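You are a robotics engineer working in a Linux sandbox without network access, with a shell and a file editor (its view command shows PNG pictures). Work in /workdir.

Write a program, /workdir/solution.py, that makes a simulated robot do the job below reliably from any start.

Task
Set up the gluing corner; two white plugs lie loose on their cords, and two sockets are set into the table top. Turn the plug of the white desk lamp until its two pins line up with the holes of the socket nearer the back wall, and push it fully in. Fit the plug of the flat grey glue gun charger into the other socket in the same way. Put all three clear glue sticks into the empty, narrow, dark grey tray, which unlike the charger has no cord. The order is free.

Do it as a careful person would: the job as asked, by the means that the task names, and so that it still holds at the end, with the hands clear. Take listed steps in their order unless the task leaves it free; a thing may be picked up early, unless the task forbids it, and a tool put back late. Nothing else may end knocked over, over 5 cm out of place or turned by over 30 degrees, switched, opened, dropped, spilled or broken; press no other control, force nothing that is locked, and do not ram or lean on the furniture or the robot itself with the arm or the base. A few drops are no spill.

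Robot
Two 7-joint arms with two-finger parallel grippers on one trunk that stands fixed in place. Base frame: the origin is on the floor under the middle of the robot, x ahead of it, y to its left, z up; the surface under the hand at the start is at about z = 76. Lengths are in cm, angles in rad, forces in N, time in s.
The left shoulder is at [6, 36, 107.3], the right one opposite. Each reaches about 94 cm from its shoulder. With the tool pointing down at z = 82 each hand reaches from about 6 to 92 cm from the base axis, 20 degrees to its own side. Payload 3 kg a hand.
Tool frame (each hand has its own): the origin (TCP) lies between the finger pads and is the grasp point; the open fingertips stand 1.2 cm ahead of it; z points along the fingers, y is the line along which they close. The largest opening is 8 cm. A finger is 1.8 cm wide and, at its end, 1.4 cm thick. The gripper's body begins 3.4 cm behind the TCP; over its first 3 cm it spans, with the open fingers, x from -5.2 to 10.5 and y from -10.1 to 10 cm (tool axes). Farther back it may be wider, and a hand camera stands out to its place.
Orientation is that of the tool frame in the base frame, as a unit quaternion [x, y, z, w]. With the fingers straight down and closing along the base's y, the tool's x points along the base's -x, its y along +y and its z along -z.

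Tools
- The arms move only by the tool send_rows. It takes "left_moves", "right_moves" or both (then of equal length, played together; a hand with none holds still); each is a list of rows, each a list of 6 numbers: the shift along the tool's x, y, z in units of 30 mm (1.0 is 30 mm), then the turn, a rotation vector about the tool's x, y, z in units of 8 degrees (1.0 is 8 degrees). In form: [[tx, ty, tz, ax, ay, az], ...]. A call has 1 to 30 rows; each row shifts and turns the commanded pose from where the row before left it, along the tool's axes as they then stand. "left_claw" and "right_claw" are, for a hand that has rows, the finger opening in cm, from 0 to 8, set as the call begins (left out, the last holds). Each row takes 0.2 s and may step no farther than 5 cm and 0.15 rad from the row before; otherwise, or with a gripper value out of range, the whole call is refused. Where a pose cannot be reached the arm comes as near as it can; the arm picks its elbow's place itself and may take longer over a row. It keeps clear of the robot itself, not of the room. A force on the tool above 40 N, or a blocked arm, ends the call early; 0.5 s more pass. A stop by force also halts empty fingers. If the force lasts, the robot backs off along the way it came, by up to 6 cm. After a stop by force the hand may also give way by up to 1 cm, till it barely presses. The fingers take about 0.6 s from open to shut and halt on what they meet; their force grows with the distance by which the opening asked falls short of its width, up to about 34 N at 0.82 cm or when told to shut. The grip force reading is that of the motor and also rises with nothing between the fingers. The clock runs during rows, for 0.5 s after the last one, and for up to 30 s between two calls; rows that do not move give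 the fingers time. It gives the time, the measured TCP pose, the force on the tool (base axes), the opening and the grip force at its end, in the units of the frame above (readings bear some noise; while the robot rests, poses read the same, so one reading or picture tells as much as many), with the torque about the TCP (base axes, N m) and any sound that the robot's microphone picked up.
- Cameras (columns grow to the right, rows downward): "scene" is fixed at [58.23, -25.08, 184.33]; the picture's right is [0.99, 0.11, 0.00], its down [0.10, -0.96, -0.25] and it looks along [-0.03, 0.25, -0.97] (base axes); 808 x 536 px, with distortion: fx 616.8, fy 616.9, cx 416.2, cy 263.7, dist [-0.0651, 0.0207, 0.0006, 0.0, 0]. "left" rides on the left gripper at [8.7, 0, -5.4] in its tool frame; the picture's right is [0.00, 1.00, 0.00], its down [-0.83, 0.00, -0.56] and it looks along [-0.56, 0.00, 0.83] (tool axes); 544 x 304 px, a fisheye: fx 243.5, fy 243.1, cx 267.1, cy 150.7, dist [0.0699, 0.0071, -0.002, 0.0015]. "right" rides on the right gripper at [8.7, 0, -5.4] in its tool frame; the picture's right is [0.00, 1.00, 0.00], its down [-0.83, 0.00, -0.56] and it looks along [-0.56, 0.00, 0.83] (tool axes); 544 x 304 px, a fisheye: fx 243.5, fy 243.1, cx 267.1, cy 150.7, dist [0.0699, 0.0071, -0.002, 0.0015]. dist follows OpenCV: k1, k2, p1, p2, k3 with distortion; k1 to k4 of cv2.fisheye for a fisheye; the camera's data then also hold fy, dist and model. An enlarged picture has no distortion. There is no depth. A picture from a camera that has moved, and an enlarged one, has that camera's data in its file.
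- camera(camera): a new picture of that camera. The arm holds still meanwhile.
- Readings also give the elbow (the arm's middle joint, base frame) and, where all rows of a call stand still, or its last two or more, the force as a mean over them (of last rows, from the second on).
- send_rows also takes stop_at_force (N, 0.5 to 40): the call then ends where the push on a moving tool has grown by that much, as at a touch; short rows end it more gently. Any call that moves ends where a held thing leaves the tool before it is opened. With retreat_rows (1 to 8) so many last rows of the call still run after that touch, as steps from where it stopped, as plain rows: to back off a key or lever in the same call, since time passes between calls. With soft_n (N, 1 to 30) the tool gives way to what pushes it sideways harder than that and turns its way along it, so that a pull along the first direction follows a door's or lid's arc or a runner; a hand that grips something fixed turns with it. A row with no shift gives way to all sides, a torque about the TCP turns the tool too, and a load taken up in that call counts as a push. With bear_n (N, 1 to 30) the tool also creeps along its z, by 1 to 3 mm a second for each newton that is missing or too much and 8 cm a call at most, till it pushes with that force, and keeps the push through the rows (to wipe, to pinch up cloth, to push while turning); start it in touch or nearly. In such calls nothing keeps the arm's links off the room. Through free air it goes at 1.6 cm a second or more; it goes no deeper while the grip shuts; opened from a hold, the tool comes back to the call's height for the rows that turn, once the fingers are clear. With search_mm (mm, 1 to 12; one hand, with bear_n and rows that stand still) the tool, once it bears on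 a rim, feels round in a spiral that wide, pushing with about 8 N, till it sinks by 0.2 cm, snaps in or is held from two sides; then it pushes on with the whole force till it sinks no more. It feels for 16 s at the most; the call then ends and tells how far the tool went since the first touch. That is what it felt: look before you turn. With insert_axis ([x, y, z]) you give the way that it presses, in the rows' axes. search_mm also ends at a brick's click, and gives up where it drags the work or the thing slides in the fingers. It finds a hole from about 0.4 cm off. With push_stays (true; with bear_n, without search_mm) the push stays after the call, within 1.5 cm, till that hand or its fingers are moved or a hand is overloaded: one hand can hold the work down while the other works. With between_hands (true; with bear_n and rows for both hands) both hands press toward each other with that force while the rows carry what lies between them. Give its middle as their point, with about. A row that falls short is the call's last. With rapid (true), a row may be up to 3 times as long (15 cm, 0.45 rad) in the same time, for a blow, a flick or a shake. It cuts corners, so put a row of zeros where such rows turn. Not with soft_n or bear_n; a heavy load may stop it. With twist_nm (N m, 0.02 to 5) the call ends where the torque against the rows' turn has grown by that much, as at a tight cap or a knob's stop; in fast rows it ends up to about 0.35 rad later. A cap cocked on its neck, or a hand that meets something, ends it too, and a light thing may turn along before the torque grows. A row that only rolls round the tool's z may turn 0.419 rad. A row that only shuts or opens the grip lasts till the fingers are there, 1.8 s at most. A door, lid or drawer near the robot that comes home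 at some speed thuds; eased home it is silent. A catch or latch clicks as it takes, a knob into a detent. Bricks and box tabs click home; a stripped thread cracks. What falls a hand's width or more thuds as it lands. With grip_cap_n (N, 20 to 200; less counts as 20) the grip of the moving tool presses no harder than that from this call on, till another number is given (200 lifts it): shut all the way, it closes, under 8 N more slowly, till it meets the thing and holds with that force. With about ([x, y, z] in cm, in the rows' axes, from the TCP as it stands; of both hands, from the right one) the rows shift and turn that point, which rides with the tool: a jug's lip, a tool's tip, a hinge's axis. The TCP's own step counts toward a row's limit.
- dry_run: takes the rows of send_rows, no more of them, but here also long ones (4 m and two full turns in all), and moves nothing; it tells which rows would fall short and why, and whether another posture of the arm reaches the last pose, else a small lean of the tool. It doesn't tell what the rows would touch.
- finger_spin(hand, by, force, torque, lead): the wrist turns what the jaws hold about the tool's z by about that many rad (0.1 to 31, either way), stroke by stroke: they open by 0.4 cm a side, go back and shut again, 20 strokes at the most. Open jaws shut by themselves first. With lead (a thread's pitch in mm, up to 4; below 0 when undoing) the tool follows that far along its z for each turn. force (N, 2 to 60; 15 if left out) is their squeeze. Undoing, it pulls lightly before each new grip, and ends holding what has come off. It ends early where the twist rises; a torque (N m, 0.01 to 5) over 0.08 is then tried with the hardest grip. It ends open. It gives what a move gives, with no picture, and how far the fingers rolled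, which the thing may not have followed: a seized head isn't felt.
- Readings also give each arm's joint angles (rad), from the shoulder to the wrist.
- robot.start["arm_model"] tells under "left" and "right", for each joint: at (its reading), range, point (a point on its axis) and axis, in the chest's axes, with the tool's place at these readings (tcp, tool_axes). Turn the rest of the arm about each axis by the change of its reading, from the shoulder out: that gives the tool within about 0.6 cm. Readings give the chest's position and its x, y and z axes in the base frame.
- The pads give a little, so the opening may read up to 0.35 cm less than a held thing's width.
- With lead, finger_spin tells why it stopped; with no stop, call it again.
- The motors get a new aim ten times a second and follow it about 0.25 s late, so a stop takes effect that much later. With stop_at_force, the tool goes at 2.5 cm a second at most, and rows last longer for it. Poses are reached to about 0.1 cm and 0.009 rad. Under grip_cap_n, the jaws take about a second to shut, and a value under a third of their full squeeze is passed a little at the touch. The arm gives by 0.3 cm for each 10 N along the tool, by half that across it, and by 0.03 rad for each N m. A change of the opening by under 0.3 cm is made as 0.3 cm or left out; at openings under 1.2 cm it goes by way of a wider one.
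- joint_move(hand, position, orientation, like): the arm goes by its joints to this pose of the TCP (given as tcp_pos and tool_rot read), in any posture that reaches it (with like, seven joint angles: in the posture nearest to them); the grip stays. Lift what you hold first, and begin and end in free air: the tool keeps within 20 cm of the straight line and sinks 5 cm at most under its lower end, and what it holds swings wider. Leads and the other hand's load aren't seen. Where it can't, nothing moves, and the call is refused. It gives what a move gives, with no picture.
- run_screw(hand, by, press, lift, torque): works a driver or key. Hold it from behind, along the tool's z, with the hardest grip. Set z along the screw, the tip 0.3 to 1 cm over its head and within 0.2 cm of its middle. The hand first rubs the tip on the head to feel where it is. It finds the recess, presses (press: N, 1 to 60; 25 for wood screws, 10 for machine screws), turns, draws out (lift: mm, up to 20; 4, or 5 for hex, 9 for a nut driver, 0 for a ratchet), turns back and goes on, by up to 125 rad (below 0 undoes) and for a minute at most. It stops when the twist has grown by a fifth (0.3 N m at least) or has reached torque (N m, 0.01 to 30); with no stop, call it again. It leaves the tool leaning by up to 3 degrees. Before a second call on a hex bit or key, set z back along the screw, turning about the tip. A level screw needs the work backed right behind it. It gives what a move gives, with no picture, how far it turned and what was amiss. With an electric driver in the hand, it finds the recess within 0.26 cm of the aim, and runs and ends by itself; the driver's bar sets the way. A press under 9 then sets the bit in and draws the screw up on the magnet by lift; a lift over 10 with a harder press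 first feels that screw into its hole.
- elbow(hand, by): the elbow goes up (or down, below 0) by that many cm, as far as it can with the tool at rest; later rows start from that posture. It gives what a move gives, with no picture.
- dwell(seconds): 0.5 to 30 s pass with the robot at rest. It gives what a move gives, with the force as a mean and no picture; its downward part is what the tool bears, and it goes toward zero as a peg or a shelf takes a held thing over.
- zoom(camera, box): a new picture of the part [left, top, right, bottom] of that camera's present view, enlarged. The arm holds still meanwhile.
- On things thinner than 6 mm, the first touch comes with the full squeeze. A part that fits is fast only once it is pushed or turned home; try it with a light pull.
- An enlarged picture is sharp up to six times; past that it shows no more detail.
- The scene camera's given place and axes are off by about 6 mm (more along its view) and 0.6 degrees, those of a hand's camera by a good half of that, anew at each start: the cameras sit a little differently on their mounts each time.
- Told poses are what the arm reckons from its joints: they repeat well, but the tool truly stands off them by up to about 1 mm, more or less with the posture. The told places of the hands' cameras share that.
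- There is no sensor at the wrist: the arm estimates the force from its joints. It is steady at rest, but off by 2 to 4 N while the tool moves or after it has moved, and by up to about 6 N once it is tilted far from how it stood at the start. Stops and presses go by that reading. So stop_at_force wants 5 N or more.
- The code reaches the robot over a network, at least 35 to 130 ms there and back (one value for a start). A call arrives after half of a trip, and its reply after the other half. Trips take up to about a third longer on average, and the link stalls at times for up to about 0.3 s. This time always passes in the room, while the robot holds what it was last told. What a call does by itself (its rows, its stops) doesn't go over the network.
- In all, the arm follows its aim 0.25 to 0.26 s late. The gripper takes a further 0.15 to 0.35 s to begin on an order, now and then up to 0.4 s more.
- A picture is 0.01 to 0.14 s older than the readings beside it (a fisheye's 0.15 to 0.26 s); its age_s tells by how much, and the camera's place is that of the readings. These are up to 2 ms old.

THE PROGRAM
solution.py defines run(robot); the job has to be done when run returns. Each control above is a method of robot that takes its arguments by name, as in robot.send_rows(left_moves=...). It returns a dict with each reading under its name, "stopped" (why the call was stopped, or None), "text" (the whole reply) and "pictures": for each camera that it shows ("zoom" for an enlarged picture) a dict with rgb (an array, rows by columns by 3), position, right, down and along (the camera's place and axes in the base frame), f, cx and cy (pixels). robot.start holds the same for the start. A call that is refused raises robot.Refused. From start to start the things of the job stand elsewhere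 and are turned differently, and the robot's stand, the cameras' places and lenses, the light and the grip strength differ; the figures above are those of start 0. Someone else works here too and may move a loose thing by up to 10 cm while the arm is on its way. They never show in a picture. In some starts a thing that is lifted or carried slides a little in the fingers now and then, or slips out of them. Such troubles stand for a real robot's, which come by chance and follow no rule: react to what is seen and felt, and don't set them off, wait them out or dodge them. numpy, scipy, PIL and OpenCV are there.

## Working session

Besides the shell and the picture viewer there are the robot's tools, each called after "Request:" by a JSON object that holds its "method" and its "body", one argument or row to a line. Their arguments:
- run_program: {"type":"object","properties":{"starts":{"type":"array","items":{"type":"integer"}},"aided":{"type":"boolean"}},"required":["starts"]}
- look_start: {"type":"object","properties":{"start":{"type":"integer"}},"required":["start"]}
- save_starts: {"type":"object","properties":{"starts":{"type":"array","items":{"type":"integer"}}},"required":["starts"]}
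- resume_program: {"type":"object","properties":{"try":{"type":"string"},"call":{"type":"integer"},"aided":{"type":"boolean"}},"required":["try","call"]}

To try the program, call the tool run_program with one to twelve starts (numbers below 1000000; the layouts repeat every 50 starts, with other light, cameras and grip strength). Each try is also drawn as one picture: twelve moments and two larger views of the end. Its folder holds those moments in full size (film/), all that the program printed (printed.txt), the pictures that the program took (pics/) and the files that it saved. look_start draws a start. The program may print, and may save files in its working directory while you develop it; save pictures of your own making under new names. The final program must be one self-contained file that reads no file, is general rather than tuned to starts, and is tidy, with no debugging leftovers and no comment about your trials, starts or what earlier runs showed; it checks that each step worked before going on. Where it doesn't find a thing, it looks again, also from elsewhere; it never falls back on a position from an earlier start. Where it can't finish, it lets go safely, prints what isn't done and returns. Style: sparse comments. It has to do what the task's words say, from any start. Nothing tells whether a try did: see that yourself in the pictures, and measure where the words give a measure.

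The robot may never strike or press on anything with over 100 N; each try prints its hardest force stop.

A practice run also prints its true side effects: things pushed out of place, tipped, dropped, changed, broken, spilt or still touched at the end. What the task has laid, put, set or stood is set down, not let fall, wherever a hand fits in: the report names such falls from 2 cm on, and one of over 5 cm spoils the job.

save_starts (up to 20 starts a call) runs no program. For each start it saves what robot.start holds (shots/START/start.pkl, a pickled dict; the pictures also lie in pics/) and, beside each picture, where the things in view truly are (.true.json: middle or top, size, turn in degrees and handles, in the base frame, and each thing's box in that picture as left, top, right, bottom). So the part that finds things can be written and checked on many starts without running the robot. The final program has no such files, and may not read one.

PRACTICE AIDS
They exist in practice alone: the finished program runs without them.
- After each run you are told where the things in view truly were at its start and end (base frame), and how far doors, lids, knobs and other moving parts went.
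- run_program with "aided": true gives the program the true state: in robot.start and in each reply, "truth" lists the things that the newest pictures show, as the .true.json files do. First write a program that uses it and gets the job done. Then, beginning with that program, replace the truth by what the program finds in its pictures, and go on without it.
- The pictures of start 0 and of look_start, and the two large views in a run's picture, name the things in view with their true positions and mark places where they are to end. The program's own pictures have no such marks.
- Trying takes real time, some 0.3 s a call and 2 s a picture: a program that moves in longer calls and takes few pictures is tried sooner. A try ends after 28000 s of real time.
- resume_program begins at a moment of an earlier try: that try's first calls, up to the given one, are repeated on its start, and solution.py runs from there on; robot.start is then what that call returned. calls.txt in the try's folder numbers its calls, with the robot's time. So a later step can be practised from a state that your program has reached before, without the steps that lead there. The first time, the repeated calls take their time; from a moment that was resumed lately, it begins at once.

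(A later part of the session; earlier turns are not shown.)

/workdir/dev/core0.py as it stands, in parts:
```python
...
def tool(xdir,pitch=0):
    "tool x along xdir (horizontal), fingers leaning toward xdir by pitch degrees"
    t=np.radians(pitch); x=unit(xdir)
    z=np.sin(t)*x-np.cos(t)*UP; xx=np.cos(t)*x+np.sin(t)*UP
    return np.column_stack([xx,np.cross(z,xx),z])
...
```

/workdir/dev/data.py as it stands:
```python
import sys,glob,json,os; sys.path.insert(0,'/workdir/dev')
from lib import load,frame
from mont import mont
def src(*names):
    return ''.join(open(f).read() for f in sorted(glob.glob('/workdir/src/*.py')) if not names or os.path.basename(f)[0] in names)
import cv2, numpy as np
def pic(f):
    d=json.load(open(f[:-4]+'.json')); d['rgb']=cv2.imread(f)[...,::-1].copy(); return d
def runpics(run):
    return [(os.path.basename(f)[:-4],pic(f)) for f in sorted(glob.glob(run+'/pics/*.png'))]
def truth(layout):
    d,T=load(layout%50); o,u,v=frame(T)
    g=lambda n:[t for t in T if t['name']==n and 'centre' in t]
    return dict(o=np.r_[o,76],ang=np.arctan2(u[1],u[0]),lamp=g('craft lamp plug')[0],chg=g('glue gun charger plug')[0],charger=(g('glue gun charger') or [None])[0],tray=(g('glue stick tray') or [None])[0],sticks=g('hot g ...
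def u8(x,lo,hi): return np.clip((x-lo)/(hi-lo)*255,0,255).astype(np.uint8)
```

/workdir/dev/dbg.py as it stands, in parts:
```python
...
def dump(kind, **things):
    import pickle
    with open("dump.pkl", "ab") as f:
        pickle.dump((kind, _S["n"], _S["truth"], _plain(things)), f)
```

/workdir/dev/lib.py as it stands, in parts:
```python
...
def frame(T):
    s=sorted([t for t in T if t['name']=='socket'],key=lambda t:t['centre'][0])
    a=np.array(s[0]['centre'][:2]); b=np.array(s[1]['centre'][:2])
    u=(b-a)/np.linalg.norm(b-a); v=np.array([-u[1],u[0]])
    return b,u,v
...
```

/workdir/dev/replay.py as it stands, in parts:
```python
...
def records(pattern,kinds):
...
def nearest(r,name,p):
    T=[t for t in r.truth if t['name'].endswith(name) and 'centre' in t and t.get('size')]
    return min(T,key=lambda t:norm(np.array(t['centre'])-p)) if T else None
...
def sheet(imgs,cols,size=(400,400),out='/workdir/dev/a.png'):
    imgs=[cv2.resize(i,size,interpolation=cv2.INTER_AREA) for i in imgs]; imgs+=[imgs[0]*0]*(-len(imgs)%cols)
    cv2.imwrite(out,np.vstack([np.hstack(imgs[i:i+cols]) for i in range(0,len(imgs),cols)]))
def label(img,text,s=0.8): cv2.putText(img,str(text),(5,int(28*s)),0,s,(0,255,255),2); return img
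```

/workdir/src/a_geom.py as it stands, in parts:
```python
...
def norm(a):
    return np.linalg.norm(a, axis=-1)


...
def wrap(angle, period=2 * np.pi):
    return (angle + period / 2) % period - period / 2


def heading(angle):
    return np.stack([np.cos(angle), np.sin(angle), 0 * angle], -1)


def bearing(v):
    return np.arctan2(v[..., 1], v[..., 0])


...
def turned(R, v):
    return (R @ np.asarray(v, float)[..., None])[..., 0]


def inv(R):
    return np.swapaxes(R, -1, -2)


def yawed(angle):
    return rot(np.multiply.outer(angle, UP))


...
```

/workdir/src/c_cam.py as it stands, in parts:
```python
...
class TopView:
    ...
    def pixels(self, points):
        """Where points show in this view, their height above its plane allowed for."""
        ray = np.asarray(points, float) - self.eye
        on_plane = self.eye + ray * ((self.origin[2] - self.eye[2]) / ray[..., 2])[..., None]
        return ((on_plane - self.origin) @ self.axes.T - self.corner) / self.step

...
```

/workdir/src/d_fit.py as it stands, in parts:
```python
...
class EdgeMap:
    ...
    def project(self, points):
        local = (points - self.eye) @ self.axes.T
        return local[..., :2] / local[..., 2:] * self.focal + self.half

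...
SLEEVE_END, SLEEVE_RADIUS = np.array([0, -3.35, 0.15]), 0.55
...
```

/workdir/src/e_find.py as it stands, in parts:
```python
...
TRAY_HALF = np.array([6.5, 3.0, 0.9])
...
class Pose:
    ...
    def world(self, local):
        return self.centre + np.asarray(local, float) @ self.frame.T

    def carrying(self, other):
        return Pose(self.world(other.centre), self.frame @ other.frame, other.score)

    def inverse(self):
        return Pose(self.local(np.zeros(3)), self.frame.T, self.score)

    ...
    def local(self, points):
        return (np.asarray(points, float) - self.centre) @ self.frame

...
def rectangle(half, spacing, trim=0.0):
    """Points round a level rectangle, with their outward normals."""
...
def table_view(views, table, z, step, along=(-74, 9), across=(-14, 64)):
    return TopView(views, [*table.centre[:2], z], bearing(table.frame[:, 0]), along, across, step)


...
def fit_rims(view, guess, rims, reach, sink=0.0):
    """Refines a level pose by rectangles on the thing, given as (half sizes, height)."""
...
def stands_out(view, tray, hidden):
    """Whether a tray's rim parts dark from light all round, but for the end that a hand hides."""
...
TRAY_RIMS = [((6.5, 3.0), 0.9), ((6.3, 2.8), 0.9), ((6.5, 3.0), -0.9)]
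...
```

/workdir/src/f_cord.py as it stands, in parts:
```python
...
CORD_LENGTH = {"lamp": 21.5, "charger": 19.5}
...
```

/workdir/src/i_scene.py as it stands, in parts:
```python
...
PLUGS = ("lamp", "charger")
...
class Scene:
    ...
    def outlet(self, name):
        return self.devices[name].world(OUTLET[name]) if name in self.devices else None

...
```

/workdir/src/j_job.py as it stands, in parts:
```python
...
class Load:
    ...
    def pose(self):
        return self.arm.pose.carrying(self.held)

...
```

View /workdir/dev/b.png

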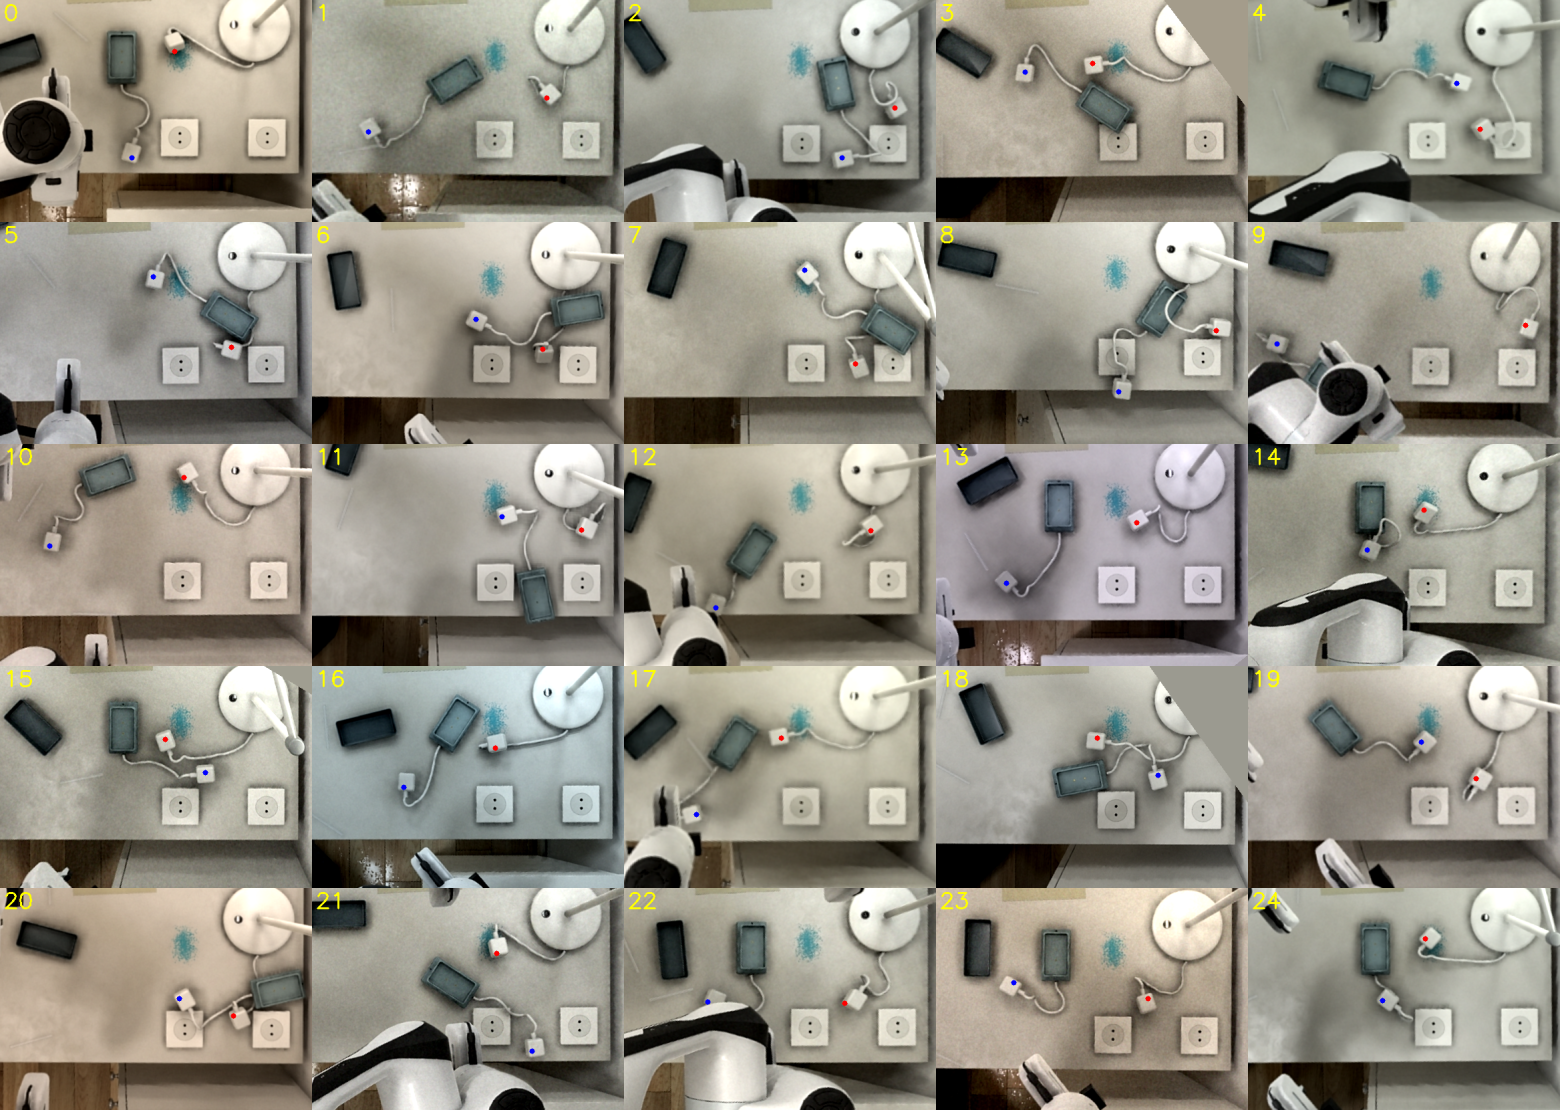

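View /workdir/dev/a.png

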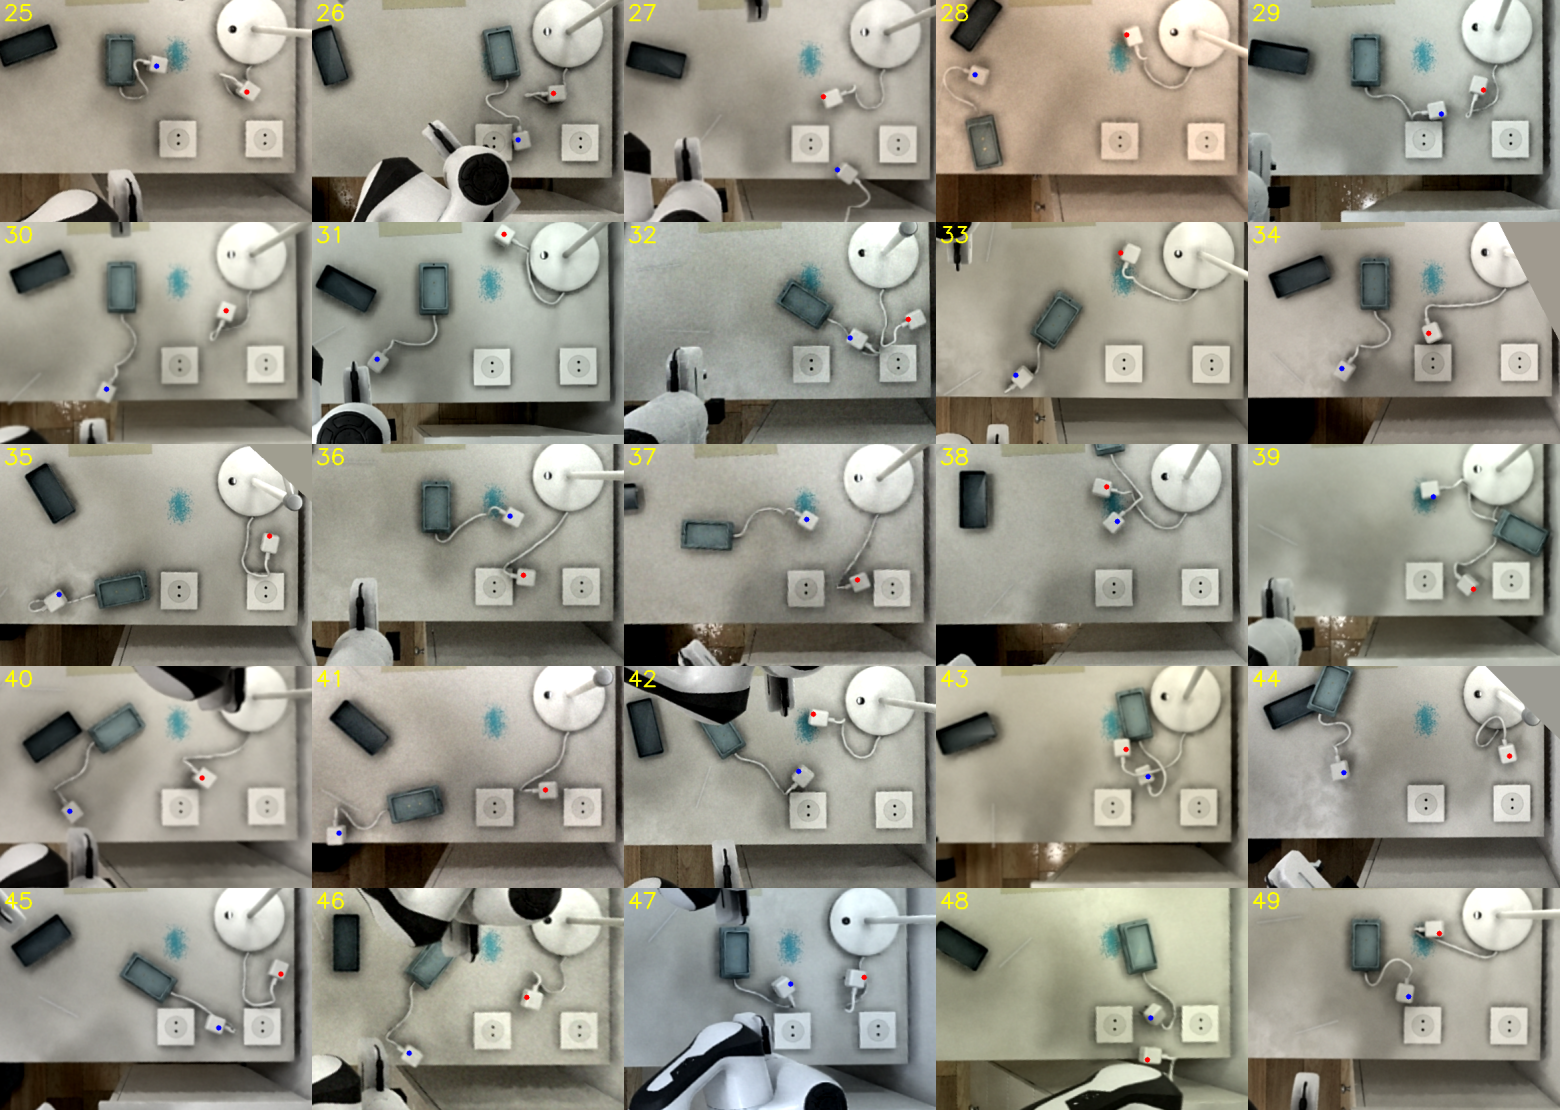

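```bash
cd /workdir/dev && cat > t_tray3.py <<'E'
from replay import *
imgs=[]
r=next(records('016_*start210',['survey'])); imgs.append(r.views[0].rgb[...,::-1].copy())
print([t for t in r.truth if 'tray' in t['name']], r.scene.table.centre, bearing(r.scene.table.frame[:,0]))
for r in records('016_*',['tray']):
    tray=fit_rims(r.view,r.tray,TRAY_RIMS,1.5); ok=stands_out(r.view,tray,-r.tool.frame[:,0]); t=nearest(r,'tray',tray.centre)
    if not ok:
        print(r.start,r.n,tray.centre-t['centre'],tray.score)
        im=r.view.rgb[...,::-1].copy()
        for p in r.view.project(tray.world(rectangle(TRAY_HALF,0.5)[0]+[0,0,.9])): cv2.circle(im,(int(p[0]),int(p[1])),2,(0,0,255),-1)
        imgs.append(label(im,'%d/%d'%(r.start,r.n)))
sheet(imgs,4,(390,390))
E
python3 t_tray3.py; grep boxes ../runs/016_start210/log.txt | head -2
```

```text
[{'name': 'glue stick tray', 'top': [26.1, -3.8, 76.2], 'size': [11.6, 4.6], 'yaw': -73.0}] [ 96.28 -24.5   76.9 ] 0.033702766186509685
206 23 [-0.1  -0.27  0.1 ] 0.29832154512405396
212 38 [ 0.62 -0.26  0.1 ] 0.30036818981170654
24 23 [-0.5   0.16  0.1 ] 0.2937200367450714
24 119 [-0.43  0.26  0.1 ] 0.30190175771713257
24 137 [-0.45  0.28  0.1 ] 0.2811443507671356
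24 185 [-0.37  0.29  0.1 ] 0.29630765318870544
[15 11s] boxes ((0.73 0.25) (0.47 0.38) (0.34 0.23) (0.33 0.19)) () (1.75 0.78 0.90 0.88)
[61 86s] boxes ((0.73 0.25) (0.50 0.39) (0.34 0.23) (0.33 0.19)) () (1.76 0.81 0.88 0.87)
```

View /workdir/dev/a.png

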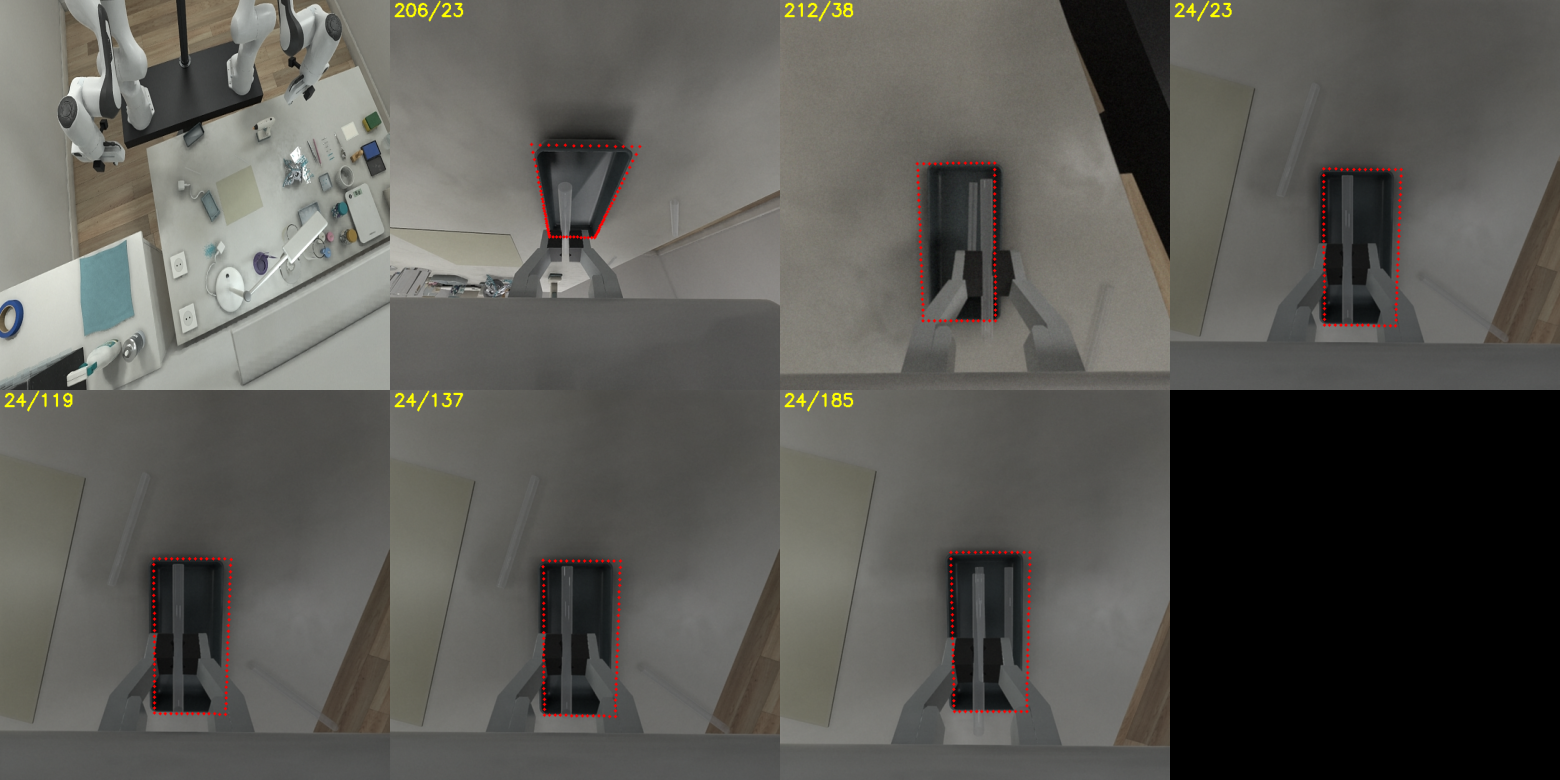

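```bash
cd /workdir/dev && cat > t_push.py <<'E'
from replay import *
runs={}
for r in records('01[0-9]_*',['survey']): runs.setdefault(r.run,[]).append(r)
for name,R in runs.items():
    T=truth(R[0].start); tb=Pose(T['o'],yawed(T['ang'])); last=None
    for r in R:
        g=lambda n:next((Pose(tb.local(t['centre']),yawed(np.radians(t['yaw'])-T['ang'])) for t in r.truth if t['name']==n and 'centre' in t),None)
        c,p=g('glue gun charger'),g('glue gun charger plug')
        if not c or not p: continue
        if last and norm(p.centre-last[1].centre)>3:
            c0,p0=last; f=p.carrying(p0.inverse().carrying(c0)); d=lambda a:'(%3.0f,%3.0f,%4.0f)'%(*a.centre[:2],np.degrees(bearing(a.frame[:,0])))
            o=lambda c:c.world([5.9,0,0]); s=lambda p:p.world([0,-3.35,0])
            print(name[:3],'%3d'%r.start,'plug',d(p0),d(p),'chg',d(c0),d(c),'follow',d(f),'moved %.0f outlet %.0f chord %.0f %.0f %.0f'%(norm(c.centre-c0.centre),norm(o(c)-o(c0)),norm(o(c0)-s(p0)),norm(o(c0)-s(p)),norm(o(c)-s(p))))
        last=(c,p)
E
python3 t_push.py
```

```text
(no output)
```

```bash
cd /workdir/dev && python3 - <<'E'
from replay import *
r=next(records('016_*start5',['survey']))
print([ (t['name'],list(t)) for t in r.truth if 'charger' in t['name'] or 'dock' in t['name']])
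print([ t for t in r.truth if 'charger' in t['name']])
print(len(r.truth)); print(os.listdir('../runs')[:5], len(glob.glob('../runs/*/dump.pkl')))
E
```

```text
[('glue gun charger plug', ['name', 'centre', 'size', 'yaw', 'tilt', 'foot_top_z'])]
[{'name': 'glue gun charger plug', 'centre': [67.6, 2.5, 78.1], 'size': [3.6, 4.0, 4.3], 'yaw': 169.0, 'tilt': 8, 'foot_top_z': [75.7, 80.5]}]
16
['016_start211', '009_start108', '015_start0', '016_start206', '016_start8'] 16
```

```bash
cd /workdir/dev && python3 - <<'E'
s=open('t_push.py').read()
s=s.replace("""        g=lambda n:next((Pose(tb.local(t['centre']),yawed(np.radians(t['yaw'])-T['ang'])) for t in r.truth if t['name']==n and 'centre' in t),None)
        c,p=g('glue gun charger'),g('glue gun charger plug')
""","""        g=lambda t:t and Pose(tb.local(t.centre)*[1,1,0],yawed(bearing(t.frame[:,0])-T['ang']))
        c,p=g(r.scene.devices.get('charger')),g(r.scene.plugs.get('charger'))
""")
open('t_push.py','w').write(s)
E
python3 t_push.py
```

```text
015   0 plug (-31, -4, 164) (-20, -0, -90) chg (-33, 18, -90) (-34, 16, -93) follow (-40, -8,  16) moved 3 outlet 3 chord 13 16 15
015  13 plug (-44,  1,  45) (-20,  0, -90) chg (-32, 18, -90) (-35, 15, -67) follow (-16,-20, 134) moved 3 outlet 2 chord 16 15 14
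015  24 plug (-30,  7,  53) (-20, -0, -90) chg (-33, 18, -90) (-35, 10, -78) follow (-11, -7, 127) moved 8 outlet 8 chord 9 16 12
015  29 plug (-17,  6, -79) (-20, -0,  89) chg (-33, 18, -90) (-30,  3, -65) follow ( -6,-15,  78) moved 15 outlet 16 chord 14 20 11
015   5 plug (-25, 20, 168) (-19,  0,  90) chg ( -9, 11, 146) ( -9,  7,-166) follow (-24,-18,  67) moved 5 outlet 9 chord 14 15 6
016 204 plug (-14, 14,-112) (-20,  0, -90) chg (-38, 14, -16) (-42,  9, -67) follow (-42, -8,   5) moved 7 outlet 12 chord 16 15 17
016 206 plug (-23, 10,  65) (-20,  0,  91) chg ( -1, 13,-171) ( -1, 13,-165) follow ( -0, 12,-145) moved 0 outlet 0 chord 14 15 15
016 209 plug (-53,  5,-107) (-19,  0, -89) chg (-41, -4, 146) (-50, 24, -14) follow ( -5, -4, 164) moved 30 outlet 23 chord 12 23 32
016 210 plug (-49,  9, 169) (-20, -0, -90) chg (-36, 24,-161) (-30, 14, -99) follow (-36, 10, -60) moved 12 outlet 17 chord 11 29 11
016 212 plug (-39, -5, -21) (-20, -0, -90) chg (-31,  7,-124) (-32, 13, -84) follow ( -6, -4, 167) moved 6 outlet 5 chord 12 11 11
016  24 plug (-30,  7,  52) (-20, -0, -90) chg (-33, 18, -90) (-34, 10, -81) follow (-10, -7, 128) moved 8 outlet 8 chord 9 16 11
016  29 plug (-16,  6, -81) (-20,  0, -90) chg (-33, 18, -90) (-32, 15,-106) follow (-34, 14,-100) moved 4 outlet 4 chord 15 16 14
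016   5 plug (-25, 21, 169) (-19,  0,  90) chg ( -9, 12, 145) ( -7,  7,-165) follow (-24,-18,  67) moved 5 outlet 10 chord 14 15 6
```

```bash
cd /workdir/dev && grep -h "STEP charger" -A22 ../runs/015_start{0,13,24,29,5}/log.txt ../runs/016_start{204,206,209,210,212,24,29,5}/log.txt | grep "STEP\|carry cost\|winding " | cut -c1-90 | head -60; cat > rod.py <<'E'
CORD_LINKS = 11
HOLD = 30.0


def flat(pose):
    return np.r_[pose.centre[:2], bearing(pose.frame[:, 0])]


class Cord:
    """A plug, its cord and its device as a level chain whose joints spring back to their present bends."""

    def __init__(self, plug, path, outlet, device, length):
        points = np.concatenate([[plug.world(SLEEVE_END)], path[:-1], [outlet]])[:, :2]
        along = np.r_[0, np.cumsum(norm(np.diff(points, axis=0)))]
        points = np.stack([np.interp(np.linspace(0, along[-1], CORD_LINKS + 1), along, x) for x in points.T], 1)
        links = np.diff(np.concatenate([[plug.centre[:2]], points, [device.centre[:2]]]), axis=0)
        self.lengths, self.rest = norm(links), np.r_[plug.centre[:2], np.unwrap(bearing(links))]
        self.lengths[1:-1] *= max(length / self.lengths[1:-1].sum(), 1)
        self.ends = np.array([[*plug.centre[:2], self.rest[2]], [*device.centre[:2], self.rest[-1]]])

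    def joints(self, states):
        links = self.lengths[:, None] * heading(states[:, 2:])[..., :2]
        return np.cumsum(np.concatenate([states[:, None, :2], links], 1), 1)

    def move(self, states, ends, held, moves, grip):
        """Moves one end, by shift and turn, while friction holds the other; returns new states and ends."""
        size = states.shape[1]
        bend = np.diff(np.eye(size)[2:], axis=0)
        scale = np.array([[1, 1, 1.5], [1, 1, 3.5]])
        J = np.zeros((len(states), 2, 3, size))
        J[:, :, [0, 1], [0, 1]] = J[:, 0, 2, 2] = J[:, 1, 2, -1] = 1
        ends, trail = ends.copy(), []
        for _ in range(24):
            ends[:, held] += moves / 24
            weight = np.full((len(states), 2), 10.0)
            for k in range(7):
                now = np.concatenate([self.joints(states)[:, [0, -1]], states[:, [2, -1], None]], 2)
                error = (ends - now) * scale
                if k:
                    weight[:, 1 - held] = grip / (norm(error[:, 1 - held]) + 0.05)
                if k == 6:
                    break
                J[:, 1, :2, 2:] = inv(self.lengths[:, None] * heading(states[:, 2:] + np.pi / 2)[..., :2])
                A = (J * scale[..., None] * np.sqrt(weight)[..., None, None]).reshape(-1, 6, size)
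                b = (error * np.sqrt(weight)[..., None]).reshape(-1, 6)
                pull = turned(inv(A), b) - (states - self.rest) @ bend.T @ bend
                states = states + np.linalg.solve(inv(A) @ A + bend.T @ bend + 0.3 * np.eye(size) * (np.arange(size) > 1), pull[..., None])[..., 0]
            ends[:, 1 - held] = now[:, 1 - held] if grip < HOLD else ends[:, 1 - held]
            trail.append(ends.copy())
        return states, np.array(trail)
E
cat > t_rod.py <<'E'
from replay import *
exec(open('rod.py').read())
import re
runs={}
for r in records('01[0-9]_*',['survey']): runs.setdefault(r.run,[]).append(r)
cases=[]
for name,R in runs.items():
    log=open('../runs/%s/log.txt'%name).read().split('\n')
    for a,b in zip(R[:-1],R[1:]):
        for n in PLUGS:
            A,B=a.scene,b.scene
            if n in A.plugs and n in B.plugs and n in A.devices and n in B.devices and len(A.cords[n]) and norm(A.plugs[n].centre-B.plugs[n].centre)>3 and norm((B.plugs[n].centre-B.sockets[n].centre)[:2])<1.5:
                turns=[float(l.split()[-1]) for l in log if 'carry cost' in l and a.n<int(l[1:].split()[0])<b.n]
                t=np.radians(sum(turns)); t+=wrap(bearing(B.plugs[n].frame[:,0])-bearing(A.plugs[n].frame[:,0])-t)
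                if turns and not(b.start==209 and n=='charger'): cases.append((name,n,a,b,t))
def sim(c,grip):
    name,n,a,b,t=c; A,B=a.scene,b.scene
    C=Cord(A.plugs[n],A.cords[n],A.outlet(n),A.devices[n],CORD_LENGTH[n]-1.5)
    s,tr=C.move(C.rest[None],C.ends[None],0,np.r_[(B.plugs[n].centre-A.plugs[n].centre)[:2],t][None],grip if n=='charger' else HOLD)
    return C,s,tr
for grip in (0.01,0.02,0.03,0.045,0.07,0.1):
    e=[]
    for c in cases:
        if c[1]=='charger':
            C,s,tr=sim(c,grip); B=c[3].scene; e.append(norm(tr[-1,0,1,:2]-B.devices['charger'].centre[:2]))
    print(grip,np.array(e).round(0),np.mean(e))
imgs=[]
for c in cases:
    name,n,a,b,t=c; C,s,tr=sim(c,float(sys.argv[1])); S=b.scene; o=S.table.local(S.sockets[n].centre)[0]
    top=table_view(b.views,S.table,77.5,0.12,(o-24,o+14),(-10,28)); im=np.clip(top.rgb*150/np.median(top.rgb),0,255).astype(np.uint8)[...,::-1].copy()
    P=lambda pts:np.rint(top.pixels(np.c_[pts,np.full(len(pts),77.5)])).astype(np.int32)
    cv2.polylines(im,[P(C.joints(s)[0])],False,(0,0,255),2); cv2.polylines(im,[P(C.joints(C.rest[None])[0])],False,(255,100,0),1)
    imgs.append(label(im[::-1].copy(),'%s/%d %.0f'%(name[1:3],a.start,np.degrees(t))))
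sheet(imgs,6,(260,260))
E
python3 t_rod.py 0.03
```

```text
[88 124s] STEP charger
[96 148s] carry cost 0.34 0.24 turn 106.17
[96 148s] winding -42.51 seat drag 0
[120 185s] STEP charger
[128 208s] carry cost 1.54 0.41 turn 224.66
[128 208s] winding -42.04 seat drag 0
[123 179s] STEP charger
[131 201s] carry cost 1.45 0.37 turn 218.36
[131 201s] winding -43.31 seat drag 0
[90 131s] STEP charger
[98 154s] carry cost 0.85 0.27 turn 167.23
[98 154s] winding -42.58 seat drag 0
[170 248s] STEP charger
[178 274s] carry cost 0.98 0.63 turn -179.21
[178 274s] winding 17.01 seat drag 0
[100 168s] STEP charger
[108 189s] carry cost 0.19 0.17 turn -78.40
[108 189s] winding 68.63 seat drag 0
[105 163s] STEP charger
[113 188s] carry cost 0.01 0.15 turn 20.89
[113 188s] winding -43.84 seat tilt 0.00 drag 0
[44 47s] STEP charger
[52 89s] carry cost 0.02 0.14 turn 25.59
[52 89s] winding 41.24 seat tilt 0.00 drag 0
[116 177s] STEP charger
[124 202s] carry cost 1.88 0.28 turn 17.86
[124 202s] winding 0.76 seat tilt 0.00 drag 4.68
[62 86s] STEP charger
[70 112s] carry cost 4.64 0.40 turn 101.76
[70 112s] winding -44.78 seat tilt 0.00 drag 10.81
[93 167s] STEP charger
[101 195s] carry cost 2.57 2.10 turn 290.30
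[101 195s] winding -7.77 seat tilt 0.00 drag 0
[78 124s] STEP charger
[86 150s] carry cost 1.45 0.33 turn 218.25
[86 150s] winding -43.18 seat tilt 0.00 drag 0
[91 140s] STEP charger
[99 166s] carry cost 0.00 0.08 turn -10.00
[99 166s] winding -42.67 seat tilt 0.00 drag 0
[132 218s] STEP charger
[140 242s] carry cost 0.18 0.15 turn -77.14
[140 242s] winding 68.73 seat tilt 0.00 drag 0
0.01 [ 3. 15. 11. 11. 20.  2.  1.  3. 18. 11.  2. 19.] 9.738472780384884
0.02 [ 2.  4.  1.  4. 14.  4.  1.  3.  7.  2.  3. 12.] 4.701513767999722
0.03 [ 2.  1.  3.  1. 11.  4.  1.  3.  3.  3.  3. 10.] 3.7881055127240875
0.045 [3. 2. 5. 3. 9. 5. 1. 3. 3. 5. 3. 8.] 4.054042369658865
0.07 [3. 3. 6. 5. 7. 5. 1. 4. 3. 6. 4. 5.] 4.300819896833105
0.1 [3. 4. 7. 7. 6. 5. 1. 4. 2. 7. 4. 4.] 4.4514306491478655
```

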